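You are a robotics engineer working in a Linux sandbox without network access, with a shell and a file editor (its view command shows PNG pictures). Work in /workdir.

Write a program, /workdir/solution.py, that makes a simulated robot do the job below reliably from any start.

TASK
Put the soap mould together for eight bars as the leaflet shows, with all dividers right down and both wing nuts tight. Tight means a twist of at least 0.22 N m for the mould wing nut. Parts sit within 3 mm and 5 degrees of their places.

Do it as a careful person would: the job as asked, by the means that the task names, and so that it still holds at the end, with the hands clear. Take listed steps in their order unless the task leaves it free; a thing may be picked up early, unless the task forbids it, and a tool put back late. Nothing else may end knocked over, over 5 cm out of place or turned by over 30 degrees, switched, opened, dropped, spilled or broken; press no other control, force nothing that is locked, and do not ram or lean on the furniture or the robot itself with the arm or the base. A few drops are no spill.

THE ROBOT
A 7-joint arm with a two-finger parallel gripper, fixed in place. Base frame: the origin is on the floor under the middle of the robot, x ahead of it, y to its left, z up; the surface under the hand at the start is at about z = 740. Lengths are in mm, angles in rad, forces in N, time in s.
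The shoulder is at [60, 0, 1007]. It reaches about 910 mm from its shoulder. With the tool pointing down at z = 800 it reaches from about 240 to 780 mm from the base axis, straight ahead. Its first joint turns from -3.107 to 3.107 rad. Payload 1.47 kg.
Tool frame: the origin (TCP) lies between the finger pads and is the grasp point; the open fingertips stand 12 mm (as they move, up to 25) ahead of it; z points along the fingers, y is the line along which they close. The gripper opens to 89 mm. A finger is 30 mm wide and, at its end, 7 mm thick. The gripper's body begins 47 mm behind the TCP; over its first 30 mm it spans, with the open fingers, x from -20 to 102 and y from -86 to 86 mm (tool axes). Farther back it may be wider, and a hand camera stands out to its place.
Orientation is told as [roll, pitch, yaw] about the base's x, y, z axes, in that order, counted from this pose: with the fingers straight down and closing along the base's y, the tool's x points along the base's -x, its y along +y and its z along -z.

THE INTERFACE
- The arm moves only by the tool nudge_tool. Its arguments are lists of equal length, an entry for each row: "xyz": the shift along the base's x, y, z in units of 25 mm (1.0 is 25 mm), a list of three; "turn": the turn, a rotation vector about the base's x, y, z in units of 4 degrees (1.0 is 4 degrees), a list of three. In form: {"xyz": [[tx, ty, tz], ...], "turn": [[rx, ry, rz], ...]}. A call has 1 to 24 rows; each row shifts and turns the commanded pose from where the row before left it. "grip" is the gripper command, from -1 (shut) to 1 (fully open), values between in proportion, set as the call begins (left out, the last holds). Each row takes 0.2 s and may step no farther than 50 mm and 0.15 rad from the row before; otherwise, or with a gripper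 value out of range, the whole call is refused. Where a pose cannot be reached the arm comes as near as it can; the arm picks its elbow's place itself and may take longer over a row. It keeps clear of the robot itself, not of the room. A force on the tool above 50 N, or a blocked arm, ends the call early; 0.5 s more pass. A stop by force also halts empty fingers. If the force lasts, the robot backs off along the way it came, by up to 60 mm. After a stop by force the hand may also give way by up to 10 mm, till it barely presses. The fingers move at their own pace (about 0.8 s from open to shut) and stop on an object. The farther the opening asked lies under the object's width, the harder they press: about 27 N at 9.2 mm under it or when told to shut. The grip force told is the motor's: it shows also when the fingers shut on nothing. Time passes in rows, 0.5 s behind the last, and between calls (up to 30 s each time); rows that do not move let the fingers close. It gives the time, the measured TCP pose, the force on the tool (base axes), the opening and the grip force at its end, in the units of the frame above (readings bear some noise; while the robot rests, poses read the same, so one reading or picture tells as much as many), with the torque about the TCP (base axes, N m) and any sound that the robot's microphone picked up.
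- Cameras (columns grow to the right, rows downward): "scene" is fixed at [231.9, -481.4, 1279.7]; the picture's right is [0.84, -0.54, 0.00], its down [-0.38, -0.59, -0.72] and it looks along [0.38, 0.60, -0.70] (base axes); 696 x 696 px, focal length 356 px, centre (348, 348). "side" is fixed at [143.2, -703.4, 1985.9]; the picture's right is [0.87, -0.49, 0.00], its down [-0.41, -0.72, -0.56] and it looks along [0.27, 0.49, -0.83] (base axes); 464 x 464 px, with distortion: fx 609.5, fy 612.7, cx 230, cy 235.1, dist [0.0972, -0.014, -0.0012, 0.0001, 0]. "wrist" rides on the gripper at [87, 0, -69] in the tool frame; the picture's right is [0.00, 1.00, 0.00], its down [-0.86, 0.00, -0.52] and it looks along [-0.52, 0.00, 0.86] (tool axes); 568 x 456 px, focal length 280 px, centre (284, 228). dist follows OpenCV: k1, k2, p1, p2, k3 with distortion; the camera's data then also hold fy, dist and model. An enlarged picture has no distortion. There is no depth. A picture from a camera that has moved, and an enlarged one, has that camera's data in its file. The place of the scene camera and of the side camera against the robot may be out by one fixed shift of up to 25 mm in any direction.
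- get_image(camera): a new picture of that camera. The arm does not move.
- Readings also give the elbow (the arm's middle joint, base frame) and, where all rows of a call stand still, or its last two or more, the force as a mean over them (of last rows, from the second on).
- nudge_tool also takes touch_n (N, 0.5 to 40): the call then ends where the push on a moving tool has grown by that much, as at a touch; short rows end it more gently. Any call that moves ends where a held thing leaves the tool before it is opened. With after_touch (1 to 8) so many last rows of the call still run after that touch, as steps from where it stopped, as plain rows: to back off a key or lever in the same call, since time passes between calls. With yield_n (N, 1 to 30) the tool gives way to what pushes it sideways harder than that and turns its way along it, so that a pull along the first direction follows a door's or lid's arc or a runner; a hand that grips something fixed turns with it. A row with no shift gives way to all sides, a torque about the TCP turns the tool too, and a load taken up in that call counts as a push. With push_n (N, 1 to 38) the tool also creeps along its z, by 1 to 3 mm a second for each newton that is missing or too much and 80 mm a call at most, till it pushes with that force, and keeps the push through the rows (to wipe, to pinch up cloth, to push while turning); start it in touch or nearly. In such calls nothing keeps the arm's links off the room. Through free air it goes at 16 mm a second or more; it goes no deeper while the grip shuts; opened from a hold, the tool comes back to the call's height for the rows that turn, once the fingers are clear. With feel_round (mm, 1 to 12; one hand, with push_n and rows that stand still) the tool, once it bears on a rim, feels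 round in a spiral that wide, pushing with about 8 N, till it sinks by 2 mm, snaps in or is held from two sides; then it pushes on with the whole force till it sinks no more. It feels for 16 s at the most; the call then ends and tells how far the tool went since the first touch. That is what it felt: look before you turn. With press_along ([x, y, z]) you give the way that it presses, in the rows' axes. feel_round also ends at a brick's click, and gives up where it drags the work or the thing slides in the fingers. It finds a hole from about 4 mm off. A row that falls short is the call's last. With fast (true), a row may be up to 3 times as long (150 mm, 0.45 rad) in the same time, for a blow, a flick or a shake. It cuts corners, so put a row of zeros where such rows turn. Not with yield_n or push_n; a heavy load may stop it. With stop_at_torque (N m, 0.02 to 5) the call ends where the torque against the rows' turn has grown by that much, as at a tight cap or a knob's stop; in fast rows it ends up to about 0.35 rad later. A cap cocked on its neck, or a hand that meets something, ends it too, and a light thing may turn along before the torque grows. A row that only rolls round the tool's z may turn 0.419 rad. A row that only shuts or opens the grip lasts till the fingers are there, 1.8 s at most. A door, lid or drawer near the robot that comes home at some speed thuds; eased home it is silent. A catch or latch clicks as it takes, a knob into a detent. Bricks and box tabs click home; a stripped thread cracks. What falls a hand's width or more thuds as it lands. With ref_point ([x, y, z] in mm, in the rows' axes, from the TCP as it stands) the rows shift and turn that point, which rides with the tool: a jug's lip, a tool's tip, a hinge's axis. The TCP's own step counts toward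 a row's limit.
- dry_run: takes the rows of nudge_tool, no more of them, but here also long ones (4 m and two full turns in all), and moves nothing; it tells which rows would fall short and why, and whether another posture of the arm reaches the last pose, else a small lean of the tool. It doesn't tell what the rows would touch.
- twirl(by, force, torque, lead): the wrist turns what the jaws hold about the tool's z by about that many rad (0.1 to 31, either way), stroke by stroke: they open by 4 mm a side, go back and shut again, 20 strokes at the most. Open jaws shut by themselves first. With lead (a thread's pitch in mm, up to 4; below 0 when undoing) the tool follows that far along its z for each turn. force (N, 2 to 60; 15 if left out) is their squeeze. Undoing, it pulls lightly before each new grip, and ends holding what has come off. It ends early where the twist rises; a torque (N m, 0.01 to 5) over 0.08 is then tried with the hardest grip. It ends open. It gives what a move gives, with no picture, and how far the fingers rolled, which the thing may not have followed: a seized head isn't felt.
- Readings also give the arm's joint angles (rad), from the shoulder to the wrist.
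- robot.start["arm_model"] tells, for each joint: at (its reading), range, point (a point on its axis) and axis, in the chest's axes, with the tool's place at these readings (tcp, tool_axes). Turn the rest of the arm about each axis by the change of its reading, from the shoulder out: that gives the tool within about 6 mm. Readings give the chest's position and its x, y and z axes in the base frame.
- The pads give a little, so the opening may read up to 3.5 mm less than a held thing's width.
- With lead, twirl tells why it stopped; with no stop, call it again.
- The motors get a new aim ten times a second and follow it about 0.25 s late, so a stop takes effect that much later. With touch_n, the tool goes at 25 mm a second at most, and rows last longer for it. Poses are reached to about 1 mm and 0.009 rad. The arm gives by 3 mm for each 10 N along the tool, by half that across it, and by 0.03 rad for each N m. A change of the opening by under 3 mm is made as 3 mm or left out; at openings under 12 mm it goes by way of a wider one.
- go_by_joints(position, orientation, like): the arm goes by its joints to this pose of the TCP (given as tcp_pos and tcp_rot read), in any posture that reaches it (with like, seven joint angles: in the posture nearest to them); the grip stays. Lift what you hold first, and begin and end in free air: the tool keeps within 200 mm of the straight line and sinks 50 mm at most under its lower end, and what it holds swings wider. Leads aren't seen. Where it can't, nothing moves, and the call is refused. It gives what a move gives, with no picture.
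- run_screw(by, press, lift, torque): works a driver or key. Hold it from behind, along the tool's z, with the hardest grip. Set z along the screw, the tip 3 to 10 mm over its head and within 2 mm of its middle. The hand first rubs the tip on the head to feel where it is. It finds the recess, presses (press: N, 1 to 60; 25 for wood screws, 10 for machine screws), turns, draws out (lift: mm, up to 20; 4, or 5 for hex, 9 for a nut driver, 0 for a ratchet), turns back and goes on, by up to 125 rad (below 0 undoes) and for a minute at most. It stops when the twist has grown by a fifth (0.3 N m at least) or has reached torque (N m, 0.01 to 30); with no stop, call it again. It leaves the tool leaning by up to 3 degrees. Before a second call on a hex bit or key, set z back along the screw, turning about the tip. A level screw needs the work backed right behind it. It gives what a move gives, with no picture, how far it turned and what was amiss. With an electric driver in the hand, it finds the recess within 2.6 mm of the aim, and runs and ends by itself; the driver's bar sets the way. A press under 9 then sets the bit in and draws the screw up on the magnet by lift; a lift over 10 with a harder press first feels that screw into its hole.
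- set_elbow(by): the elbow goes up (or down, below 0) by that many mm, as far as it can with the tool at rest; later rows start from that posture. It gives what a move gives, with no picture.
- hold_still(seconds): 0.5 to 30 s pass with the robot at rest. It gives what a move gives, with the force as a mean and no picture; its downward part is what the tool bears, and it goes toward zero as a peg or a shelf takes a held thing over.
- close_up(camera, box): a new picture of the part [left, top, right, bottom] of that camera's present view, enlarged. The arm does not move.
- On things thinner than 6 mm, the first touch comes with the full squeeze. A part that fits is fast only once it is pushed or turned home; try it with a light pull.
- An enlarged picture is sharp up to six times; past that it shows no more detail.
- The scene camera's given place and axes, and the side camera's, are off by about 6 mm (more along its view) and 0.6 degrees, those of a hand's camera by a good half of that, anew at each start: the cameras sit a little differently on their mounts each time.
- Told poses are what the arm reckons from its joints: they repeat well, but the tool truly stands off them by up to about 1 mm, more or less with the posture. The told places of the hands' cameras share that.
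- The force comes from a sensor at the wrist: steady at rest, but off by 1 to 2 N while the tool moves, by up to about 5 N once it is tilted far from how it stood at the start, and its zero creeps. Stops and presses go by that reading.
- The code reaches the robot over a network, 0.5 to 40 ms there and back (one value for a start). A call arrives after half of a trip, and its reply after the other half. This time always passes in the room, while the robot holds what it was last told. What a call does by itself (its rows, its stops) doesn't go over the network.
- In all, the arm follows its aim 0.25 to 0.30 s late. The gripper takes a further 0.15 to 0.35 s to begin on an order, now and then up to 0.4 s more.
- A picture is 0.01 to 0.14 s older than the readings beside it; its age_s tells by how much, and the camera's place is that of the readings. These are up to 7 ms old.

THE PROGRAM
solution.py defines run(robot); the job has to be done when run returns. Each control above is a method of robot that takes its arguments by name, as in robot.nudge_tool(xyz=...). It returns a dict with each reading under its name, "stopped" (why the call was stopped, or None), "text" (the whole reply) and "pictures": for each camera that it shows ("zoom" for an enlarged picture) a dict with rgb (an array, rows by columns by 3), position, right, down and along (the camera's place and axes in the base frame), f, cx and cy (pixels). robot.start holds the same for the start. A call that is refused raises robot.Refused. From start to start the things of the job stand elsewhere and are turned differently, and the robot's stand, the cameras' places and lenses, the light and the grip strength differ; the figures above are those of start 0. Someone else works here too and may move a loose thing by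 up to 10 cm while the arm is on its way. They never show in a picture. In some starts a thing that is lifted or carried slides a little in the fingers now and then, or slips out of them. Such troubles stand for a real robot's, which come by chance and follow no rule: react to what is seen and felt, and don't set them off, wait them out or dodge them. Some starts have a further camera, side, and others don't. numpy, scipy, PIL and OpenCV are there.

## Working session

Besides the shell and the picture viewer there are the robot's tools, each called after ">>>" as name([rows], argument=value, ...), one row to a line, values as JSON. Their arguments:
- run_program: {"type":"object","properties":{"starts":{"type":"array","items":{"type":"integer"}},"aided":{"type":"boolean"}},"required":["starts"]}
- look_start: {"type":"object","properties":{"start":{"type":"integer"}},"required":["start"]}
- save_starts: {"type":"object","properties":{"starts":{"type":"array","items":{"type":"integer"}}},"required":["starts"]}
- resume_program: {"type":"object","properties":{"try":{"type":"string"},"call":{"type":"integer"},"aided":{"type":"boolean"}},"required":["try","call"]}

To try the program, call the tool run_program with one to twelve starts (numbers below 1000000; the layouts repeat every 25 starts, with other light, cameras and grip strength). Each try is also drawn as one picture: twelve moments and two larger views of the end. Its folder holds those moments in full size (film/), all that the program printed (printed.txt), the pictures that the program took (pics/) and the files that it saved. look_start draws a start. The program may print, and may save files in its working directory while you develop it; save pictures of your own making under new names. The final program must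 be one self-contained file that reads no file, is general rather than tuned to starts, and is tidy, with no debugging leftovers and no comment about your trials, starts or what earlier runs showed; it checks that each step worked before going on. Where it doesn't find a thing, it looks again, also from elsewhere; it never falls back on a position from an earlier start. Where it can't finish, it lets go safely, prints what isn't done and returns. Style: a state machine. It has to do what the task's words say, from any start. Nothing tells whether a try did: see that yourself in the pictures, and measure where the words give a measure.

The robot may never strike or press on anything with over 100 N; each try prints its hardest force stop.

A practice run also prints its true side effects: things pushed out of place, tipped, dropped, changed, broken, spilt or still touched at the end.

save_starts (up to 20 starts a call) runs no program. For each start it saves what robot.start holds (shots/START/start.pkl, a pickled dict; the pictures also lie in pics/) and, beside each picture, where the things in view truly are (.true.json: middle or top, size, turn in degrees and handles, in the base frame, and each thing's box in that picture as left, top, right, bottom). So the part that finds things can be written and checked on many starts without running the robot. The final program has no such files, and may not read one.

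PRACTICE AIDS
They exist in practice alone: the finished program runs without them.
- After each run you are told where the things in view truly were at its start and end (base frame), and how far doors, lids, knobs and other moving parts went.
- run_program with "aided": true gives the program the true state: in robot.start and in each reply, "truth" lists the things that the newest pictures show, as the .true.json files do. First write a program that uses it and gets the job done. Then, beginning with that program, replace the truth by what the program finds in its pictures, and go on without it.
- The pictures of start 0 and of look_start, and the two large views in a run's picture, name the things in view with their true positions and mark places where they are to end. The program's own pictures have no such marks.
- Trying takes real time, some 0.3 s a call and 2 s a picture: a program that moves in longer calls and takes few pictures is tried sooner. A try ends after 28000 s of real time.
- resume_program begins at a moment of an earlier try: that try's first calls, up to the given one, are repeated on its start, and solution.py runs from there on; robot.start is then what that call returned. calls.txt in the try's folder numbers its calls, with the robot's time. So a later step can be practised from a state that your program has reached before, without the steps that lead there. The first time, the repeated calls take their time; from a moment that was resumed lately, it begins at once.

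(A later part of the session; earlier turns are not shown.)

>>> run_program(starts=[0,1,3,6,7,8,10,11])

```text
start 0: the program ran to its end; ended at 847 s after 527 calls; force stops 0; side effects: none; picture: runs/022_start0/film.png
truly, at the start (base frame, mm): soap mould base middle [529.0, 79.0, 786.0], turned -11.0 degrees; long mould side middle [409.0, 455.0, 772.0], turned -46.0 degrees; long mould side middle [627.0, 248.0, 768.0], turned 178.0 degrees; short mould end middle [535.0, -137.0, 771.0], turned -180.0 degrees; short mould end middle [535.0, -313.0, 771.0], turned 0.0 degrees; long divider middle [535.0, 382.0, 771.0], turned -90.0 degrees; cross divider middle [535.0, -181.0, 771.0], turned 0.0 degrees; cross divider middle [535.0, -225.0, 771.0], turned 0.0 degrees; cross divider middle [535.0, -269.0, 771.0], turned 0.0 degrees; teal clamp bar middle [742.0, 292.0, 750.0], turned -3.0 degrees; teal clamp bar middle [740.0, -289.0, 750.0], turned 76.0 degrees; mould wing nut middle [533.0, -462.0, 748.0], turned 54.0 degrees; mould wing nut middle [550.0, -377.0, 748.0], turned -15.0 degrees
truly, at the end (base frame, mm): soap mould base middle [529.0, 78.0, 786.0], turned -11.0 degrees; long mould side middle [495.0, -75.0, 747.0], turned -3.0 degrees; long mould side middle [543.0, 146.0, 783.0], turned 169.0 degrees; short mould end middle [423.0, 104.0, 810.0], turned -103.0 degrees; short mould end middle [636.0, 57.0, 786.0], turned 80.0 degrees; long divider middle [535.0, 382.0, 771.0], turned -90.0 degrees; cross divider middle [535.0, -181.0, 771.0], turned 0.0 degrees; cross divider middle [535.0, -225.0, 771.0], turned 0.0 degrees; cross divider middle [535.0, -269.0, 771.0], turned 0.0 degrees; teal clamp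 bar middle [742.0, 292.0, 750.0], turned -3.0 degrees; teal clamp bar middle [740.0, -289.0, 750.0], turned 76.0 degrees; mould wing nut middle [533.0, -462.0, 748.0], turned 54.0 degrees; mould wing nut middle [550.0, -377.0, 748.0], turned -15.0 degrees
Setback: a short end is not right down
Setback: a short end is not where it was
Setback: the long side has to be gripped anew
Setback: the long side has to be gripped anew
Setback: the long side has to be gripped anew
Setback: the long side has to be gripped anew
Setback: the mould is not as it was
Not to be found: short end
Not done: a long side, a long side, a short end, the long divider, a cross divider, a cross divider, a cross divider, a clamp bar, a clamp bar, a wing nut, a wing nut

start 1: the program ran to its end; ended at 326 s after 201 calls; force stops 0; side effects: mould end1 is still touched; picture: runs/022_start1/film.png
truly, at the start (base frame, mm): soap mould base middle [590.0, -1.0, 786.0], turned 30.0 degrees; long mould side middle [729.0, 339.0, 768.0], turned -100.0 degrees; long mould side middle [381.0, 279.0, 772.0], turned -152.0 degrees; short mould end middle [535.0, -187.0, 771.0], turned -180.0 degrees; short mould end middle [535.0, -363.0, 771.0], turned 0.0 degrees; long divider middle [535.0, 332.0, 771.0], turned -90.0 degrees; cross divider middle [535.0, -231.0, 771.0], turned 0.0 degrees; cross divider middle [535.0, -275.0, 771.0], turned 0.0 degrees; cross divider middle [535.0, -319.0, 771.0], turned 0.0 degrees; teal clamp bar middle [636.0, 307.0, 750.0], turned -93.0 degrees; teal clamp bar middle [708.0, -234.0, 750.0], turned -165.0 degrees; mould wing nut middle [530.0, -491.0, 748.0], turned 10.0 degrees; mould wing nut middle [477.0, -424.0, 749.0],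 turned 20.0 degrees
truly, at the end (base frame, mm): soap mould base middle [590.0, -1.0, 786.0], turned 30.0 degrees; long mould side middle [624.0, -59.0, 783.0], turned 30.0 degrees; long mould side middle [535.0, 96.0, 759.0], turned -150.0 degrees; short mould end middle [684.0, 55.0, 786.0], turned 119.0 degrees; short mould end middle [508.0, 90.0, 1017.0], turned 11.0 degrees; long divider middle [535.0, 332.0, 771.0], turned -90.0 degrees; cross divider middle [535.0, -231.0, 771.0], turned 0.0 degrees; cross divider middle [535.0, -275.0, 771.0], turned 0.0 degrees; cross divider middle [535.0, -319.0, 771.0], turned 0.0 degrees; teal clamp bar middle [636.0, 307.0, 750.0], turned -93.0 degrees; teal clamp bar middle [708.0, -234.0, 750.0], turned -165.0 degrees; mould wing nut middle [530.0, -491.0, 748.0], turned 10.0 degrees; mould wing nut middle [477.0, -424.0, 749.0], turned 20.0 degrees
Setback: the mould is not as it was
^^^^
  File "solution.py", line 1720, in poised
    return self.home() @ shift(z=-height) @ offset @ shift(z=height) @ inv(part.pose)
           ~~~~~~~~~^^
  File "solution.py", line 1707, in home
    ends = [apply(inv(goal) @ holder.part.pose, (apply(inv(holder.pose), goal[:3, 3])[0], 2, 0))
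                              ^^^^^^^^^^^^^^^^
AttributeError: 'NoneType' object has no attribute 'pose'

start 3: the program ran to its end; ended at 1329 s after 946 calls; force stops 0; side effects: none; picture: runs/022_start3/film.png
truly, at the start (base frame, mm): soap mould base middle [518.0, 84.0, 786.0], turned 178.0 degrees; long mould side middle [437.0, 350.0, 768.0], turned -97.0 degrees; long mould side middle [635.0, 432.0, 774.0], turned 90.0 degrees; short mould end middle [585.0, -87.0, 771.0], turned -180.0 degrees; short mould end middle [585.0, -263.0, 771.0], turned 0.0 degrees; long divider middle [585.0, 432.0, 771.0], turned -90.0 degrees; cross divider middle [585.0, -131.0, 771.0], turned 0.0 degrees; cross divider middle [585.0, -175.0, 771.0], turned 0.0 degrees; cross divider middle [585.0, -219.0, 771.0], turned 0.0 degrees; teal clamp bar middle [783.0, 211.0, 750.0], turned -17.0 degrees; teal clamp bar middle [758.0, -153.0, 750.0], turned 70.0 degrees; mould wing nut middle [597.0, -394.0, 748.0], turned -18.0 degrees; mould wing nut middle [597.0, -295.0, 747.0], turned -167.0 degrees
truly, at the end (base frame, mm): soap mould base middle [518.0, 84.0, 786.0], turned 178.0 degrees; long mould side middle [521.0, 152.0, 783.0], turned 178.0 degrees; long mould side middle [517.0, 17.0, 783.0], turned -2.0 degrees; short mould end middle [410.0, 87.0, 786.0], turned -92.0 degrees; short mould end middle [626.0, 81.0, 786.0], turned 88.0 degrees; long divider middle [519.0, 85.0, 786.0], turned -2.0 degrees; cross divider middle [570.0, 83.0, 786.0], turned -92.0 degrees; cross divider middle [467.0, 86.0, 786.0], turned 88.0 degrees; cross divider middle [518.0, 85.0, 786.0], turned -92.0 degrees; teal clamp bar middle [397.0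, 87.0, 813.0], turned 88.0 degrees; teal clamp bar middle [640.0, 80.0, 813.0], turned 89.0 degrees; mould wing nut middle [640.0, 81.0, 832.0], turned 72.0 degrees; mould wing nut middle [597.0, -295.0, 747.0], turned -167.0 degrees
Setback: a wing nut is not where it was
Setback: a wing nut cannot be taken as it seems to lie
Setback: a wing nut cannot be taken as it seems to lie
Setback: a wing nut cannot be taken as it seems to lie
Setback: a wing nut cannot be taken as it seems to lie
Setback: a wing nut cannot be taken as it seems to lie
Setback: a wing nut cannot be taken as it seems to lie
Setback: a wing nut cannot be taken as it seems to lie
Setback: a wing nut cannot be taken as it seems to lie
Setback: a wing nut cannot be taken as it seems to lie
Setback: a wing nut cannot be taken as it seems to lie
Setback: a wing nut cannot be taken as it seems to lie
Setback: a wing nut cannot be taken as it seems to lie
Setback: a wing nut cannot be taken as it seems to lie
Setback: a wing nut cannot be taken as it seems to lie
Setback: a wing nut cannot be taken as it seems to lie
Setback: a wing nut cannot be taken as it seems to lie
Setback: a wing nut cannot be taken as it seems to lie
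Setback: a wing nut cannot be taken as it seems to lie
Setback: a wing nut cannot be taken as it seems to lie
Setback: a wing nut cannot be taken as it seems to lie
Not done: a wing nut

start 6: the program ran to its end; ended at 1179 s after 728 calls; force stops 0; side effects: none; picture: runs/022_start6/film.png
truly, at the start (base frame, mm): soap mould base middle [546.0, 3.0, 786.0], turned 89.0 degrees; long mould side middle [286.0, 143.0, 768.0], turned -67.0 degrees; long mould side middle [585.0, 332.0, 774.0], turned 90.0 degrees; short mould end middle [535.0, -187.0, 771.0], turned -180.0 degrees; short mould end middle [535.0, -363.0, 771.0], turned 0.0 degrees; long divider middle [535.0, 332.0, 771.0], turned -90.0 degrees; cross divider middle [535.0, -231.0, 771.0], turned 0.0 degrees; cross divider middle [535.0, -275.0, 771.0], turned 0.0 degrees; cross divider middle [535.0, -319.0, 771.0], turned 0.0 degrees; teal clamp bar middle [671.0, 317.0, 750.0], turned -74.0 degrees; teal clamp bar middle [695.0, -182.0, 750.0], turned 103.0 degrees; mould wing nut middle [441.0, -416.0, 748.0], turned 148.0 degrees; mould wing nut middle [583.0, -480.0, 748.0], turned -19.0 degrees
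truly, at the end (base frame, mm): soap mould base middle [545.0, 3.0, 786.0], turned 89.0 degrees; long mould side middle [478.0, 5.0, 783.0], turned -91.0 degrees; long mould side middle [612.0, 2.0, 783.0], turned 89.0 degrees; short mould end middle [548.0, 111.0, 786.0], turned 179.0 degrees; short mould end middle [544.0, -105.0, 786.0], turned -1.0 degrees; long divider middle [545.0, 3.0, 786.0], turned -91.0 degrees; cross divider middle [546.0, 3.0, 786.0], turned -1.0 degrees; cross divider middle [547.0, 55.0, 786.0], turned -1.0 degrees; cross divider middle [545.0, -49.0, 786.0], turned -1.0 degrees; teal clamp bar middle [543.0, -119.0, 813.0], turned 179.0 degrees; teal clamp bar middle [546.0, 125.0, 813.0], turned 179.0 degrees; mould wing nut middle [543.0, -119.0, 832.0], turned -131.0 degrees; mould wing nut middle [547.0, 125.0, 832.0], turned 85.0 degrees; soap mould leaflet middle [890.0, 112.0, 873.0], turned -100.0 degrees
Setback: the short end has to be gripped anew
The mould is together.

start 7: the program ran to its end; ended at 1138 s after 688 calls; force stops 0; side effects: none; picture: runs/022_start7/film.png
truly, at the start (base frame, mm): soap mould base middle [395.0, 27.0, 786.0], turned -24.0 degrees; long mould side middle [409.0, 212.0, 768.0], turned -1.0 degrees; long mould side middle [409.0, 416.0, 768.0], turned -119.0 degrees; short mould end middle [535.0, -137.0, 771.0], turned -180.0 degrees; short mould end middle [535.0, -313.0, 771.0], turned 0.0 degrees; long divider middle [535.0, 382.0, 771.0], turned -90.0 degrees; cross divider middle [535.0, -181.0, 771.0], turned 0.0 degrees; cross divider middle [535.0, -225.0, 771.0], turned 0.0 degrees; cross divider middle [535.0, -269.0, 771.0], turned 0.0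 degrees; teal clamp bar middle [759.0, 388.0, 750.0], turned 16.0 degrees; teal clamp bar middle [722.0, -317.0, 750.0], turned -124.0 degrees; mould wing nut middle [487.0, -409.0, 748.0], turned -21.0 degrees; mould wing nut middle [589.0, -387.0, 748.0], turned 143.0 degrees
truly, at the end (base frame, mm): soap mould base middle [394.0, 27.0, 786.0], turned -24.0 degrees; long mould side middle [367.0, -34.0, 783.0], turned -24.0 degrees; long mould side middle [421.0, 89.0, 783.0], turned 156.0 degrees; short mould end middle [294.0, 71.0, 786.0], turned -114.0 degrees; short mould end middle [493.0, -16.0, 786.0], turned 67.0 degrees; long divider middle [314.0, -210.0, 742.0], turned 180.0 degrees; cross divider middle [535.0, -181.0, 771.0], turned 0.0 degrees; cross divider middle [535.0, -225.0, 771.0], turned 0.0 degrees; cross divider middle [535.0, -269.0, 771.0], turned 0.0 degrees; teal clamp bar middle [759.0, 388.0, 750.0], turned 16.0 degrees; teal clamp bar middle [722.0, -317.0, 750.0], turned -124.0 degrees; mould wing nut middle [487.0, -409.0, 748.0], turned -21.0 degrees; mould wing nut middle [589.0, -387.0, 748.0], turned 143.0 degrees
Setback: the long side does not find its second groove
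Setback: the long side has to be gripped anew
Setback: the long side does not find its second groove
Setback: the long side has to be gripped anew
Setback: the long divider has to be gripped anew
Setback: the long divider has to be gripped anew
Setback: the long divider has to be gripped anew
Setback: the long divider has to be gripped anew
Setback: the long divider has to be gripped anew
Setback: the long divider has to be gripped anew
Setback: the long divider has to be gripped anew
Setback: the long divider has to be gripped anew
Setback: the long divider has to be gripped anew
Setback: the long divider has to be gripped anew
Setback: the long divider has to be gripped anew
Setback: the long divider has to be gripped anew
Setback: the long divider has to be gripped anew
Setback: the long divider has to be gripped anew
Setback: the long divider has to be gripped anew
Setback: the long divider has to be gripped anew
Setback: the long divider has to be gripped anew
Setback: the long divider has to be gripped anew
Setback: the long divider has to be gripped anew
Setback: the long divider has to be gripped anew
Setback: the long divider has to be gripped anew
Not done: the long divider, a cross divider, a cross divider, a cross divider, a clamp bar, a clamp bar, a wing nut, a wing nut

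start 8: the program ran to its end; ended at 708 s after 453 calls; force stops 0; side effects: mould end1 on the floor; picture: runs/022_start8/film.png
truly, at the start (base frame, mm): soap mould base middle [484.0, 200.0, 786.0], turned -167.0 degrees; long mould side middle [402.0, 368.0, 768.0], turned -175.0 degrees; long mould side middle [585.0, 532.0, 774.0], turned 90.0 degrees; short mould end middle [535.0, 13.0, 771.0], turned -180.0 degrees; short mould end middle [535.0, -163.0, 771.0], turned 0.0 degrees; long divider middle [535.0, 532.0, 771.0], turned -90.0 degrees; cross divider middle [535.0, -31.0, 771.0], turned 0.0 degrees; cross divider middle [535.0, -75.0, 771.0], turned 0.0 degrees; cross divider middle [535.0, -119.0, 771.0], turned 0.0 degrees; teal clamp bar middle [740.0, 408.0, 750.0], turned 56.0 degrees; teal clamp bar middle [664.0, -96.0, 750.0], turned 73.0 degrees; mould wing nut middle [319.0, -240.0, 748.0], turned -46.0 degrees; mould wing nut middle [731.0, -261.0, 748.0], turned -88.0 degrees
truly, at the end (base frame, mm): soap mould base middle [485.0, 200.0, 786.0], turned -167.0 degrees; long mould side middle [459.0, 310.0, 759.0], turned -167.0 degrees; long mould side middle [502.0, 130.0, 784.0], turned 13.0 degrees; short mould end middle [380.0, 176.0, 786.0], turned -77.0 degrees; short mould end middle [837.0, -702.0, 82.0], turned -23.0 degrees; long divider middle [535.0, 532.0, 771.0], turned -90.0 degrees; cross divider middle [535.0, -31.0, 771.0], turned 0.0 degrees; cross divider middle [535.0, -75.0, 771.0], turned 0.0 degrees; cross divider middle [535.0, -119.0, 771.0], turned 0.0 degrees; teal clamp bar middle [740.0, 408.0, 750.0], turned 56.0 degrees; teal clamp bar middle [664.0, -96.0, 750.0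], turned 73.0 degrees; mould wing nut middle [319.0, -240.0, 748.0], turned -46.0 degrees; mould wing nut middle [731.0, -261.0, 748.0], turned -88.0 degrees
Setback: the mould is not as it was
Setback: the base of the mould is not to be seen
Setback: the short end has to be gripped anew
Setback: the mould is not as it was
Setback: the base of the mould is not to be seen
Setback: the short end has to be gripped anew
Setback: the mould is not as it was
Setback: the base of the mould is not to be seen
Setback: the short end has to be gripped anew
Setback: the mould is not as it was
Setback: the base of the mould is not to be seen
Setback: the short end has to be gripped anew
Setback: the mould is not as it was
Setback: the base of the mould is not to be seen
Setback: the short end has to be gripped anew
Setback: the mould is not as it was
Setback: the base of the mould is not to be seen
Setback: the short end has to be gripped anew
Setback: the mould is not as it was
Setback: the base of the mould is not to be seen
Not done: a short end, the long divider, a cross divider, a cross divider, a cross divider, a clamp bar, a clamp bar, a wing nut, a wing nut

start 10: the program ran to its end; ended at 1195 s after 725 calls; force stops 0; side effects: none; picture: runs/022_start10/film.png
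truly, at the start (base frame, mm): soap mould base middle [457.0, 117.0, 786.0], turned -168.0 degrees; long mould side middle [392.0, 412.0, 768.0], turned -55.0 degrees; long mould side middle [585.0, 432.0, 774.0], turned 90.0 degrees; short mould end middle [535.0, -87.0, 771.0], turned -180.0 degrees; short mould end middle [535.0, -263.0, 771.0], turned 0.0 degrees; long divider middle [535.0, 432.0, 771.0], turned -90.0 degrees; cross divider middle [535.0, -131.0, 771.0], turned 0.0 degrees; cross divider middle [535.0, -175.0, 771.0], turned 0.0 degrees; cross divider middle [535.0, -219.0, 771.0], turned 0.0 degrees; teal clamp bar middle [756.0, 399.0, 750.0], turned -139.0 degrees; teal clamp bar middle [711.0, -161.0, 750.0], turned 2.0 degrees; mould wing nut middle [502.0, -363.0, 748.0], turned 96.0 degrees; mould wing nut middle [684.0, -255.0, 748.0], turned 130.0 degrees
truly, at the end (base frame, mm): soap mould base middle [456.0, 117.0, 786.0], turned -168.0 degrees; long mould side middle [443.0, 182.0, 783.0], turned -168.0 degrees; long mould side middle [470.0, 51.0, 783.0], turned 12.0 degrees; short mould end middle [350.0, 95.0, 786.0], turned -78.0 degrees; short mould end middle [562.0, 138.0, 786.0], turned 102.0 degrees; long divider middle [456.0, 116.0, 786.0], turned -168.0 degrees; cross divider middle [507.0, 127.0, 786.0], turned -78.0 degrees; cross divider middle [405.0, 106.0, 786.0], turned -78.0 degrees; cross divider middle [456.0, 117.0, 786.0], turned -78.0 degrees; teal clamp bar middle [576.0, 142.0, 813.0], turned -78.0 degrees; teal clamp bar middle [337.0, 92.0, 813.0], turned 102.0 degrees; mould wing nut middle [575.0, 141.0, 832.0], turned -77.0 degrees; mould wing nut middle [336.0, 92.0, 832.0], turned -98.0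 degrees
The mould is together.

start 11: the program ran to its end; ended at 832 s after 501 calls; force stops 0; side effects: none; picture: runs/022_start11/film.png
truly, at the start (base frame, mm): soap mould base middle [655.0, -10.0, 786.0], turned 8.0 degrees; long mould side middle [406.0, 245.0, 768.0], turned -101.0 degrees; long mould side middle [585.0, 332.0, 774.0], turned 90.0 degrees; short mould end middle [535.0, -187.0, 771.0], turned -180.0 degrees; short mould end middle [535.0, -363.0, 771.0], turned 0.0 degrees; long divider middle [535.0, 332.0, 771.0], turned -90.0 degrees; cross divider middle [535.0, -231.0, 771.0], turned 0.0 degrees; cross divider middle [535.0, -275.0, 771.0], turned 0.0 degrees; cross divider middle [535.0, -319.0, 771.0], turned 0.0 degrees; teal clamp bar middle [712.0, 243.0, 750.0], turned -21.0 degrees; teal clamp bar middle [718.0, -301.0, 750.0], turned -137.0 degrees; mould wing nut middle [464.0, -431.0, 748.0], turned -34.0 degrees; mould wing nut middle [541.0, -472.0, 749.0], turned -21.0 degrees
truly, at the end (base frame, mm): soap mould base middle [697.0, 6.0, 786.0], turned 7.0 degrees; long mould side middle [689.0, 72.0, 783.0], turned -173.0 degrees; long mould side middle [705.0, -61.0, 783.0], turned 7.0 degrees; short mould end middle [804.0, 17.0, 786.0], turned 96.0 degrees; short mould end middle [589.0, -7.0, 786.0], turned -83.0 degrees; long divider middle [696.0, 5.0, 786.0], turned -174.0 degrees; cross divider middle [748.0, 11.0, 786.0], turned -83.0 degrees; cross divider middle [697.0, 5.0, 786.0], turned -84.0 degrees; cross divider middle [645.0, 0.0, 786.0], turned -84.0 degrees; teal clamp bar middle [575.0, -8.0, 813.0], turned -84.0 degrees; teal clamp bar middle [817.0,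 20.0, 813.0], turned 96.0 degrees; mould wing nut middle [818.0, 20.0, 838.0], turned -142.0 degrees; mould wing nut middle [541.0, -472.0, 749.0], turned -21.0 degrees; soap mould leaflet middle [959.0, 14.0, 873.0], turned -86.0 degrees
Setback: the arm falls short of a pose
Setback: the arm falls short of a pose
Setback: the arm falls short of a pose
Setback: the arm falls short of a pose
Setback: the arm falls short of a pose
Setback: the arm falls short of a pose
Setback: the arm falls short of a pose
Setback: the arm falls short of a pose
Setback: the arm falls short of a pose
Setback: the arm falls short of a pose
Setback: the arm falls short of a pose
Setback: the arm falls short of a pose
Setback: the arm falls short of a pose
Setback: the arm falls short of a pose
Setback: the arm falls short of a pose
Setback: the arm falls short of a pose
Setback: the arm falls short of a pose
Setback: the arm falls short of a pose
Setback: the arm falls short of a pose
Setback: the arm falls short of a pose
Setback: the arm falls short of a pose
Setback: the arm falls short of a pose
Setback: the arm falls short of a pose
Setback: the arm falls short of a pose
Not done: a wing nut, a wing nut
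The hand may not be clear: the arm falls short of a pose
```

```bash
cd /workdir && for s in 1 8 0; do echo "#### $s"; W=200 ./lg runs/022_start$s | awk '/== approach.*SE/{f=1} f' | awk '/Setback/{print; exit} 1' | sed -n '/== carry/,$p' | grep -v 'd\[.*\] *$XX' | cut -c1-${C:-175} | awk '!/^ fit/ || NR%2' | tail -42; done
```

```text
#### 1
 #153 n10 touch=2.5 stop_=0.14 p 671.5 72.2 858.0 F 0.5 0.1 0.1 M -0.02 -0.08 0.06 o11.9 e 0.4 0.3 0.6
 #154 n7 touch=3 p 673.4 68.6 857.5 F 1.5 1.1 -0.6 M 0.08 -0.11 0.16 o11.9 e 0.4 -0.0 0.1
 #155 n1 p 673.4 68.6 857.5 F 1.4 1.2 -0.5 M 0.09 -0.11 0.17 o11.9 e 0.3 -0.1 0.1
 #156 n10 touch=2.5 stop_=0.14 p 673.3 70.1 854.5 F 0.0 0.3 0.1 M 0.06 -0.03 -0.01 o11.9 TOUCH10: e 0.9 0.1 -0.2
 #157 n1 p 673.4 68.3 857.9 F 0.1 0.6 0.0 M 0.00 -0.07 0.05 o11.9 e 0.3 -0.4 0.5
 #158 n1 p 673.6 68.1 857.9 F 0.1 0.6 0.2 M -0.02 -0.09 0.05 o11.9 e 0.9 -0.4 0.5
 #159 n10 touch=2.5 stop_=0.14 p 672.3 70.0 853.5 F 0.1 0.3 -0.4 M 0.01 -0.08 0.05 o11.9 e 0.5 -0.2 -0.2
== sink #159
 #160 n3 touch=6 p 671.8 72.4 852.7 F 0.6 0.2 -0.9 M 0.07 -0.04 0.08 o11.9 e 0.8 0.4 -1.0
 #161 n18 touch=5 p 672.0 72.2 819.6 F 0.3 0.0 -0.4 M 0.02 -0.02 0.04 o11.9 e 1.0 0.2 -0.1
 #162 n1 p 672.0 72.2 819.6 F 0.3 -0.2 -0.6 M 0.05 -0.01 0.04 o11.9 e 1.0 0.2 0.0
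 #163 n1 grip=-0.41 p 671.9 71.9 818.6 F -0.1 -0.3 -0.2 M 0.04 0.00 0.01 o25.9 e 0.9 -0.1 -1.0
 #164 n6 p 672.0 71.4 874.7 F -0.4 -0.3 -0.2 M 0.04 -0.05 0.00 o25.9 e 0.5 0.1 0.1
== press_home #164
 #165 n1 p 671.7 72.0 899.0 F -0.3 -0.2 -0.2 M 0.03 -0.04 0.00 o25.9 e 0.2 0.7 -0.6
 #166 n1 grip=-1.0 p 671.9 72.0 899.3 F -0.5 -0.2 -0.1 M 0.03 -0.06 0.00 o0.0 e 0.4 0.7 -0.3
 #167 n8 touch=4 p 703.0 18.5 891.2 F -0.4 -0.3 -0.2 M 0.04 -0.05 0.00 o0.0 e 0.9 -1.0 0.0
 #168 n21 touch=6 p 703.1 19.8 835.1 F -0.7 -0.2 0.6 M 0.04 -0.05 0.00 o0.0 TOUCH21: e 1.0 0.3 -0.0
 #169 n4 touch=6 p 702.9 19.6 835.1 F -0.2 -0.2 0.6 M 0.06 -0.01 0.00 o0.0 TOUCH4: e 0.8 0.1 0.0
 #170 n6 p 702.4 19.3 890.9 F -0.1 -0.2 -0.1 M 0.01 0.00 0.00 o0.0 e 0.3 -0.2 -0.3
 #171 n10 touch=4 p 663.3 86.3 891.5 F -0.4 -0.4 0.0 M 0.05 -0.05 0.00 o0.0 e -0.1 -0.3 0.3
 #172 n21 touch=6 p 664.0 86.9 835.0 F -0.5 -0.2 0.5 M 0.02 -0.05 0.00 o0.0 TOUCH21: e 0.6 0.3 0.0
 #173 n4 touch=6 p 663.8 86.5 835.0 F -0.2 -0.2 0.0 M 0.04 -0.03 0.00 o0.0 TOUCH4: e 0.4 -0.1 0.0
 #174 n6 p 663.4 86.6 891.6 F -0.4 -0.3 -0.2 M 0.04 -0.04 -0.01 o0.0 e -0.0 0.0 0.4
 fit v[20] B 65/65 e51 d[0.02 -0.78 -0.18 0 0.01 -0.24]
== choose #175
== approach #175 SE c0.0 seat
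 #176 n1 grip=-0.41 p 663.5 86.5 891.6 F -0.2 -0.3 -0.3 M 0.04 -0.03 -0.01 o25.9 e 0.1 -0.1 0.4
 #177 n20 p 512.9 -363.4 855.7 F -0.2 -0.1 -0.2 M 0.02 -0.02 0.00 o25.9 e -0.3 -0.6 0.2
 #178 n1 p 513.3 -363.5 848.0 F -0.4 -0.3 -0.2 M 0.05 -0.04 0.00 o25.9 e 0.1 -0.7 0.9
 best v[21] SE 92/100 e18 [535.27 -364.22 795.27 | 0.11 0.08 0.04] d[0.09 -1.56 0.1 0 0.08 -0.03]
== take #179
 #180 n2 p 513.9 -364.7 828.6 F -0.4 -0.2 0.0 M 0.02 -0.04 0.00 o25.9 e 0.6 -0.4 0.4
 #181 n10 touch=5 p 513.8 -364.1 792.3 F -0.3 -0.4 0.0 M 0.06 -0.03 0.00 o25.9 e 0.5 0.1 0.1
 #182 n1 grip=-1.0 p 514.4 -363.0 792.2 F 0.1 2.3 -0.1 M 0.10 -0.03 0.03 o11.9 e 1.1 1.2 0.0
 #183 n5 touch=15 p 513.7 -364.8 818.0 F -0.3 -0.5 -0.6 M 0.06 -0.02 0.00 o11.9 e 0.4 -0.6 0.8
== carry #183
 #184 n23 p 486.0 -35.5 924.2 F 0.1 0.0 -0.9 M 0.04 0.00 0.00 o11.9 e 1.0 0.1 0.8
 #185 s by=100 p 485.0 -35.5 924.0 F -0.4 -0.1 -0.6 M 0.02 -0.04 0.00 o11.9 
 #186 n2 p 485.8 -35.9 889.4 F -0.1 -0.2 -0.7 M 0.04 0.00 0.00 o11.9 e 0.8 -0.3 0.0
 fit v[22] B 124/124 e56 d[0.13 0.07 0.17 0.01 0 0.04]; LS 41/124 e0 d[0.01 -0.28 0.03 0 0. 0.02]; LS 100/101 e18 d[-0.02 -0.01 0.02 0 0. -0.14]; SE 0/0 e0 d[0. 0 0. 0 0. 0.]
!! Setback: the mould is not as it was
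#### 8
 #126 n1 p 386.4 159.1 858.0 F 0.4 0.0 -0.6 M -0.03 0.05 -0.01 o12.0 e 1.0 1.0 -0.2
 #127 n1 p 387.1 158.2 858.6 F 0.2 0.0 -0.8 M -0.03 0.03 0.00 o12.0 e 1.2 0.0 0.4
 #128 n10 touch=2.5 stop_=0.14 p 386.3 157.1 856.1 F 0.0 -0.3 -0.4 M -0.02 0.06 -0.01 o12.0 TOUCH8: e 0.2 0.1 -0.0
 #129 n1 p 386.7 159.3 858.2 F 0.3 0.2 -0.7 M -0.06 0.04 0.00 o12.0 e 0.8 1.1 -0.0
 #130 n2 p 386.1 158.2 858.1 F 0.0 0.0 -0.4 M -0.03 -0.01 0.00 o12.0 e 1.1 0.2 -0.2
 #131 n10 touch=2.5 stop_=0.14 p 385.1 156.2 854.1 F 0.3 -0.4 -0.7 M 0.03 0.04 0.00 o12.0 e -0.3 0.2 -0.5
== sink #131
 #132 n3 touch=6 p 385.9 153.9 853.7 F 0.5 0.3 -0.3 M -0.05 0.05 0.00 o12.0 e 0.1 -0.1 -0.9
 #133 n17 touch=5 p 385.8 154.4 820.0 F 0.2 0.3 -0.4 M -0.05 0.04 0.00 o12.0 e 0.0 0.4 -0.6
 #134 n1 p 385.8 154.4 819.8 F 0.2 0.2 -0.3 M -0.04 0.02 0.00 o12.0 e 0.0 0.4 -0.2
 #135 n1 grip=-0.41 p 385.7 154.4 819.8 F 0.4 0.2 0.2 M -0.03 0.06 0.00 o26.0 e -0.1 0.4 -0.2
 #136 n6 p 385.6 154.4 875.4 F 0.1 0.2 -0.4 M -0.04 0.01 -0.01 o26.0 e -0.2 -0.2 0.4
== press_home #136
 #137 n1 p 385.7 154.6 899.5 F 0.3 0.1 0.1 M -0.02 0.05 0.00 o26.0 e -0.1 0.0 -0.5
 #138 n1 grip=-1.0 p 385.9 154.7 899.7 F 0.7 0.0 0.1 M 0.00 0.10 0.00 o0.0 e 0.1 0.1 -0.3
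 #139 n8 touch=4 p 372.2 213.8 891.4 F 0.0 0.3 -0.1 M -0.04 -0.01 0.00 o0.0 e 0.1 1.0 0.2
 #140 n21 touch=6 p 372.9 213.5 835.3 F 0.1 -0.3 2.1 M -0.04 0.05 0.01 o0.0 TOUCH21: e 0.8 0.7 0.0
 #141 n4 touch=6 p 372.9 213.7 835.4 F 0.1 -0.2 0.9 M -0.01 0.03 0.01 o0.0 TOUCH4: e 0.8 0.9 0.1
 #142 n6 p 372.2 213.5 891.5 F 0.4 -0.1 0.0 M 0.02 0.06 0.00 o0.0 e 0.1 0.7 0.3
 #143 n10 touch=4 p 389.6 138.7 891.3 F 0.5 0.4 0.1 M -0.07 0.07 0.00 o0.0 e 0.1 1.3 0.1
 #144 n21 touch=6 p 389.8 138.9 835.4 F 0.6 0.2 -0.1 M -0.03 0.09 0.00 o0.0 TOUCH21: e 0.3 1.5 -0.0
 #145 n4 touch=6 p 389.7 138.8 835.4 F 0.1 0.4 0.7 M -0.06 0.05 -0.01 o0.0 TOUCH4: e 0.2 1.4 -0.0
 #146 n6 p 389.0 138.2 890.8 F 0.3 0.2 -0.3 M -0.04 0.04 0.00 o0.0 e -0.5 0.8 -0.4
 fit v[19] B 62/62 e53 d[-0.16 0.13 -0.09 0 0 -0.1]; LS 25/71 e0 d[0 0.25 0 0 0 -0.09]; LS 62/147 e2 d[0.1 0.05 -0.01 0 0. 0.08]; SE 92/92 e12 d[0.01 -0.14 0 0 0 0.39]
== choose #147
== approach #147 SE c0.0 seat
 #148 n1 grip=-0.41 p 389.1 138.2 890.7 F 0.2 0.0 -0.1 M -0.01 0.03 0.00 o26.0 e -0.4 0.8 -0.5
 #149 n23 p 511.4 -162.9 855.9 F 0.6 0.2 -0.1 M -0.04 0.07 0.00 o26.0 e 0.2 0.8 0.1
 #150 n1 p 511.1 -162.1 848.3 F 0.2 0.4 0.0 M -0.08 0.03 0.00 o26.0 e -0.1 1.6 -0.7
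 #151 n1 p 511.2 -163.7 850.0 F 0.2 0.2 0.1 M -0.03 0.02 0.00 o26.0 e 0.0 0.0 1.0
 best v[20] SE 100/100 e18 [534.51 -163.33 796.88 | -0.05 -0.20 -0.12] d[1.44 0.46 -0.15 -0.01 -0.31 -0.03]
== take #152
 #153 n2 p 512.8 -163.4 830.7 F 0.3 0.2 0.0 M -0.04 0.04 0.00 o26.0 e 0.4 -0.1 1.0
 #154 n9 touch=5 p 512.6 -163.4 794.1 F 0.1 0.1 0.1 M -0.02 0.01 0.00 o26.0 e 0.1 -0.1 0.4
 #155 n1 grip=-1.0 p 512.4 -163.0 793.8 F 0.4 0.6 0.2 M 0.02 0.05 0.05 o12.0 e -0.1 0.3 0.1
 #156 n5 touch=15 p 512.6 -163.2 819.5 F 0.1 0.3 -0.3 M -0.05 0.03 -0.01 o12.0 e 0.1 0.1 0.8
== carry #156
 #157 n24 p 644.0 137.0 923.6 F 0.5 0.0 -0.5 M -0.03 0.07 0.00 o12.0 
 #158 n5 p 595.2 201.8 923.9 F 0.0 0.2 -0.4 M -0.05 0.00 -0.01 o12.0 e 0.0 0.2 0.6
 #159 n2 p 595.2 201.9 890.1 F 0.4 0.0 -0.8 M 0.00 0.05 0.00 o12.0 e 0.0 0.3 0.8
 fit v[21] B 61/129 e56 d[0.23 -0.22 -0.04 -0.01 0 -0.02]; LS 57/113 e7 d[-0.25 0.2 0.02 0 0. 0.01]; LS 48/136 e2 d[0.17 -0.02 0 0 0 -0.13]; SE 0/0 e0 d[0. 0 0. 0 0. 0.]
!! Setback: the mould is not as it was
#### 0
 #168 n10 touch=2.5 stop_=0.14 p 421.8 80.7 857.8 F 0.1 0.5 -0.6 M -0.09 0.02 -0.01 o12.0 TOUCH6: e 0.8 0.0 -0.1
 #169 n1 p 421.7 80.6 857.8 F 0.2 0.5 -0.6 M -0.09 0.03 -0.01 o12.0 e 0.6 -0.4 -0.5
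 #170 n3 p 420.8 81.2 857.6 F 0.0 0.4 -0.9 M -0.08 0.02 -0.01 o12.0 e 1.4 -0.1 -0.7
 #171 n10 touch=2.5 stop_=0.14 p 420.2 79.3 854.3 F 0.1 0.4 -0.8 M -0.06 0.04 0.00 o12.0 e 1.2 -0.0 -0.4
== sink #171
 #172 n3 touch=6 p 419.4 77.2 853.9 F 0.0 0.7 -0.6 M -0.11 0.02 -0.01 o12.0 e 0.5 -0.1 -0.8
 #173 n18 touch=5 p 419.6 77.7 834.1 F 0.2 0.2 -0.9 M -0.03 0.05 -0.01 o12.0 TOUCH13: e 0.7 0.4 -0.0
 #174 n2 p 419.7 77.4 833.7 F -1.8 0.4 1.6 M 0.05 -0.01 -0.04 o12.0 e 0.8 0.1 1.6
 #175 n1 p 419.5 76.9 835.4 F -0.3 0.5 -0.9 M -0.08 -0.03 -0.02 o12.0 e 0.6 -0.4 -0.2
 #176 n1 touch=6 p 419.4 77.0 836.4 F -0.1 0.5 -1.1 M -0.08 -0.02 -0.02 o12.0 e 0.5 -0.3 0.8
 #177 n8 touch=5 p 419.7 77.7 833.0 F 0.2 0.3 -1.1 M -0.05 0.03 -0.01 o12.0 TOUCH5: e 0.8 0.4 -0.0
 #178 n2 p 419.8 77.1 831.5 F 0.2 0.5 0.5 M 0.06 0.03 0.00 o12.0 e 0.9 -0.2 0.5
 #179 n1 p 419.4 77.1 834.5 F -0.2 0.6 -0.6 M -0.10 -0.03 -0.01 o12.0 e 0.5 -0.2 -0.0
 #180 n1 touch=6 p 419.9 78.1 834.3 F -0.4 0.4 -0.6 M -0.06 -0.02 -0.02 o12.0 e 0.8 0.0 -0.2
 #181 n7 touch=5 p 420.0 78.7 831.9 F -1.0 0.5 0.1 M -0.04 -0.07 0.01 o12.0 TOUCH4: e 0.9 0.6 -0.0
 #182 n2 p 420.0 78.6 831.3 F -1.8 0.3 3.1 M 0.16 0.00 -0.02 o12.0 e 0.9 0.5 1.4
 #183 n1 p 419.7 77.7 833.3 F -0.3 0.5 -0.9 M -0.07 0.01 -0.02 o12.0 e 0.6 -0.4 -0.1
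 #184 n2 touch=6 p 419.7 76.6 833.3 F -1.7 1.4 -0.6 M -0.07 0.05 -0.07 o12.0 e 0.9 0.1 -0.1
 #185 n7 touch=5 p 419.9 76.9 831.0 F -0.3 0.9 -0.8 M -0.10 0.05 -0.03 o12.0 TOUCH4: e 1.1 0.4 0.0
 #186 n2 p 419.7 76.6 830.1 F 0.2 1.0 -0.2 M -0.06 0.05 0.00 o12.0 e 0.9 0.1 1.1
 #187 n1 p 419.1 76.0 832.7 F -0.1 0.9 -0.9 M -0.12 0.00 -0.02 o12.0 e 0.3 -0.5 0.2
 #188 n2 touch=6 p 419.9 76.6 832.5 F -2.3 1.2 -0.6 M -0.09 0.07 -0.10 o12.0 e 0.3 -0.5 0.0
 #189 n6 touch=5 p 420.3 77.5 831.4 F -0.6 0.5 -0.8 M -0.05 0.07 -0.04 o12.0 TOUCH3: e 0.7 0.4 -0.0
 #190 n2 p 420.2 77.5 830.6 F -4.2 0.8 4.1 M 0.13 0.06 -0.05 o12.0 e 0.6 0.4 1.2
 #191 n1 p 420.3 76.6 832.1 F -1.9 0.9 -1.2 M -0.05 0.04 -0.08 o12.0 e 0.7 -0.5 -0.8
 #192 n2 touch=6 p 420.0 77.6 832.7 F 0.1 0.5 -0.8 M -0.07 0.03 -0.01 o12.0 e 1.7 0.2 -0.2
 #193 n7 touch=5 p 419.3 77.6 822.2 F -1.1 0.3 2.9 M 0.18 0.00 0.10 o12.0 e 1.0 0.2 1.5
 #194 n1 p 418.9 77.3 822.4 F -0.4 0.2 0.3 M 0.02 0.00 0.02 o12.0 e 0.6 -0.1 0.2
 #195 n1 grip=-0.41 p 418.9 77.4 822.4 F 0.0 0.4 -0.3 M -0.06 0.02 0.00 o26.0 e 0.6 0.0 0.2
 #196 n6 p 419.1 77.0 877.9 F -0.1 0.6 -0.6 M -0.08 -0.01 -0.02 o26.0 e 0.8 -0.1 0.7
== press_home #196
 #197 n1 p 418.8 77.1 902.3 F 0.3 0.5 0.0 M -0.06 0.06 -0.01 o26.0 e 0.5 -0.0 0.1
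 #198 n1 grip=-1.0 p 419.0 77.1 902.3 F 0.2 0.6 -0.4 M -0.08 0.05 -0.01 o0.0 e 0.7 -0.0 0.1
 #199 n8 touch=4 p 432.1 136.7 891.3 F 0.0 0.2 -0.1 M -0.02 0.01 -0.02 o0.0 e 0.6 0.0 0.4
 #200 n21 touch=6 p 432.0 136.2 881.7 F 0.1 0.3 0.0 M -0.06 0.02 -0.02 o0.0 TOUCH5: e 0.5 -0.5 0.1
 #201 n24 touch=6 p 432.6 136.2 882.0 F 0.1 0.5 -0.4 M -0.05 0.03 -0.01 o0.0 TOUCH4: e 1.1 -0.5 0.4
 #202 n1 p 431.9 136.1 890.5 F 0.1 0.5 -0.3 M -0.08 0.02 -0.02 o0.0 e 0.4 -0.6 -0.4
 #203 n10 touch=4 p 416.7 60.7 890.9 F 0.2 0.6 -0.3 M -0.07 0.04 -0.02 o0.0 e 0.0 0.0 -0.0
 #204 n21 touch=6 p 417.6 60.4 850.0 F -0.1 0.4 0.3 M -0.07 0.00 -0.01 o0.0 TOUCH17: e 0.9 -0.3 0.0
 #205 n14 touch=6 p 418.1 60.3 849.9 F 0.0 0.5 0.1 M -0.07 0.02 0.00 o0.0 TOUCH4: e 1.4 -0.4 0.0
 #206 n5 p 416.9 60.1 891.0 F -0.1 0.5 -0.5 M -0.08 -0.01 -0.02 o0.0 e 0.2 -0.6 0.1
!! Setback: a short end is not right down
```

```bash
cd /workdir && for s in 1 8 0; do echo "#### $s"; W=200 ./lg runs/022_start$s | awk '/== approach.*SE/{f=1} f' | awk '/== sink/{exit} 1' | sed -n '/== carry/,$p' | cut -c1-190 | awk '/^ fit/ || /^==/ || /touch=3|TO/' | head -16; done; ./sv 3 0.85 022_start1:19 022_start1:20 022_start1:22 022_start8:18 022_start8:19 022_start8:21
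```

```text
#### 1
== carry #137
 fit v[18] B 64/66 e53 d[0.91 -0.72 0.94 0.02 0.07 -0.02]
 fit v[18] B 64/66 e53 d[-0.11 0.06 0.13 0.01 0.01 -0.04]; LS 128/128 e18 d[-0.07 0.01 -0.01 0.05 0 0.11]; LS 98/102 e15 d[-0.33 0.03 0.04 0 0 0.05]
== touch_off #141
 #142 n6 touch=3 p 664.2 67.1 871.6 F -0.4 -0.2 -0.7 M 0.04 -0.04 -0.01 o11.9 e -0.1 -0.7 -0.1
 #143 n4 touch=3 p 663.7 67.5 862.8 F -0.2 0.0 -0.8 M 0.01 -0.01 0.00 o11.9 e -0.6 -0.3 0.1
 fit v[19] B 55/55 e49 d[0.18 -0.28 -0.26 0.01 -0.01 0.02]
 fit v[19] B 54/54 e49 d[0.1 -0.1 0 0 0 -0.03]; LS 111/111 e18 d[-0.06 0.09 -0.02 0.06 0 0.04]; LS 77/83 e12 d[0.15 -0.12 0 0 0 0.05]
== enter #148
 #150 n10 touch=2.5 stop_=0.14 p 671.4 72.5 858.5 F 0.1 0.1 -0.3 M 0.05 -0.04 0.03 o11.9 TORQ10: e 0.0 0.0 0.0
 #154 n7 touch=3 p 673.4 68.6 857.5 F 1.5 1.1 -0.6 M 0.08 -0.11 0.16 o11.9 e 0.4 -0.0 0.1
 #156 n10 touch=2.5 stop_=0.14 p 673.3 70.1 854.5 F 0.0 0.3 0.1 M 0.06 -0.03 -0.01 o11.9 TOUCH10: e 0.9 0.1 -0.2
#### 8
== carry #106
 fit v[17] B 130/130 e56 d[-1.09 1.5 -0.5 0.03 -0.1 -0.06]
 fit v[17] B 131/131 e56 d[0.21 -0.05 0.07 0 -0.02 0.03]; LS 105/105 e18 d[-0.43 0.08 0.02 0 0 -0.1]; LS 131/131 e21 d[0.4 0.12 0.01 -0.04 0 -0.06]
== touch_off #110
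 #111 n7 touch=3 p 395.0 156.0 870.8 F 0.4 0.1 -0.2 M -0.02 0.06 0.00 o12.0 e 0.9 0.2 -0.7
 #112 n4 touch=3 p 394.2 156.4 862.6 F 0.5 0.1 -0.6 M -0.02 0.07 0.00 o12.0 e 0.2 0.6 0.1
 #113 n10 touch=6 p 394.4 156.2 857.5 F 0.3 -0.2 0.2 M 0.01 0.04 -0.01 o12.0 TOUCH10: e 0.4 0.4 -0.0
 fit v[18] B 62/62 e56 d[-0.36 -0.28 -0.01 -0.01 -0.04 0.02]
 fit v[18] B 62/62 e56 d[0. 0.05 0.05 0 -0.01 -0.]; LS 87/87 e15 d[0.02 -0.04 0.02 0 0. -0.01]; LS 109/109 e18 d[-0.05 0.1 -0.02 -0.05 0 0.1]
== enter #117
 #119 n10 touch=2.5 stop_=0.14 p 386.7 153.5 858.7 F 0.4 -0.2 -0.2 M 0.03 0.09 0.01 o12.0 TOUCH8: e 0.8 -0.0 -0.2
 #123 n7 touch=3 p 387.1 158.5 858.1 F 0.4 0.1 -0.7 M -0.04 0.06 0.00 o12.0 e 1.5 0.4 -0.1
 #125 n10 touch=2.5 stop_=0.14 p 386.9 157.5 855.9 F 0.0 -0.1 -0.5 M -0.02 0.02 -0.01 o12.0 TOUCH9: e 1.2 0.6 -0.2
 #128 n10 touch=2.5 stop_=0.14 p 386.3 157.1 856.1 F 0.0 -0.3 -0.4 M -0.02 0.06 -0.01 o12.0 TOUCH8: e 0.2 0.1 -0.0
#### 0
== carry #134
 fit v[17] B 129/129 e56 d[1.44 0.83 -0.32 -0.01 0.07 0.05]
 fit v[17] B 130/130 e56 d[0.07 -0.06 -0.29 -0.01 0.01 0.07]; LS 128/129 e18 d[-0.38 -0.17 -0.03 -0.04 0 -0.01]; LS 108/109 e20 d[-0.5 -0.03 -0.03 0 0 -0.11]
== touch_off #138
 #139 n7 touch=3 p 428.2 75.3 870.4 F 0.0 0.2 -0.5 M -0.03 0.00 -0.01 o12.0 e -0.1 0.1 -0.4
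 #140 n4 touch=3 p 427.9 75.3 861.4 F 0.4 0.6 -0.4 M -0.11 0.05 -0.01 o12.0 e -0.4 0.0 -0.4
 #141 n9 touch=6 p 428.2 75.5 857.4 F -0.2 0.8 0.2 M -0.15 0.00 -0.01 o12.0 TOUCH9: e -0.1 0.2 -0.0
 fit v[18] B 55/55 e49 d[0.2 0.02 0.26 -0.03 0.07 -0.04]
 fit v[18] B 55/55 e49 d[0.08 0 -0.01 -0.01 0.01 -0.03]; LS 108/109 e18 d[-0.05 -0.01 0 -0.05 0.01 0.14]; LS 85/86 e14 d[0.14 0.02 0.01 0 0. 0.01]
== enter #145
 #147 n10 touch=2.5 stop_=0.14 p 419.0 76.8 858.5 F 0.5 0.2 -0.8 M -0.04 0.08 -0.02 o12.0 TOUCH10: e -0.9 -0.1 -0.3
 #150 n10 touch=2.5 stop_=0.14 p 419.5 76.8 858.5 F 0.1 0.4 -0.2 M -0.04 0.07 0.02 o12.0 TORQ10: e 0.0 0.0 0.0
 #154 n7 touch=3 p 420.0 80.5 858.3 F -0.4 0.1 -0.1 M -0.03 0.03 0.03 o12.0 e -0.1 -0.7 -0.0
 #156 n10 touch=2.5 stop_=0.14 p 419.9 79.2 855.3 F -0.3 0.1 0.3 M -0.02 0.00 0.00 o12.0 TOUCH10: e 0.0 -0.2 0.1
 #159 n10 touch=2.5 stop_=0.14 p 421.1 80.8 858.3 F -0.8 0.3 -0.4 M -0.06 0.01 0.04 o12.0 TOUCH4: e 0.4 -0.2 0.1
 #162 n10 touch=2.5 stop_=0.14 p 419.6 79.3 855.2 F -0.4 0.4 -0.1 M -0.07 0.01 -0.01 o12.0 TOUCH10: e 0.2 -0.2 0.1
```

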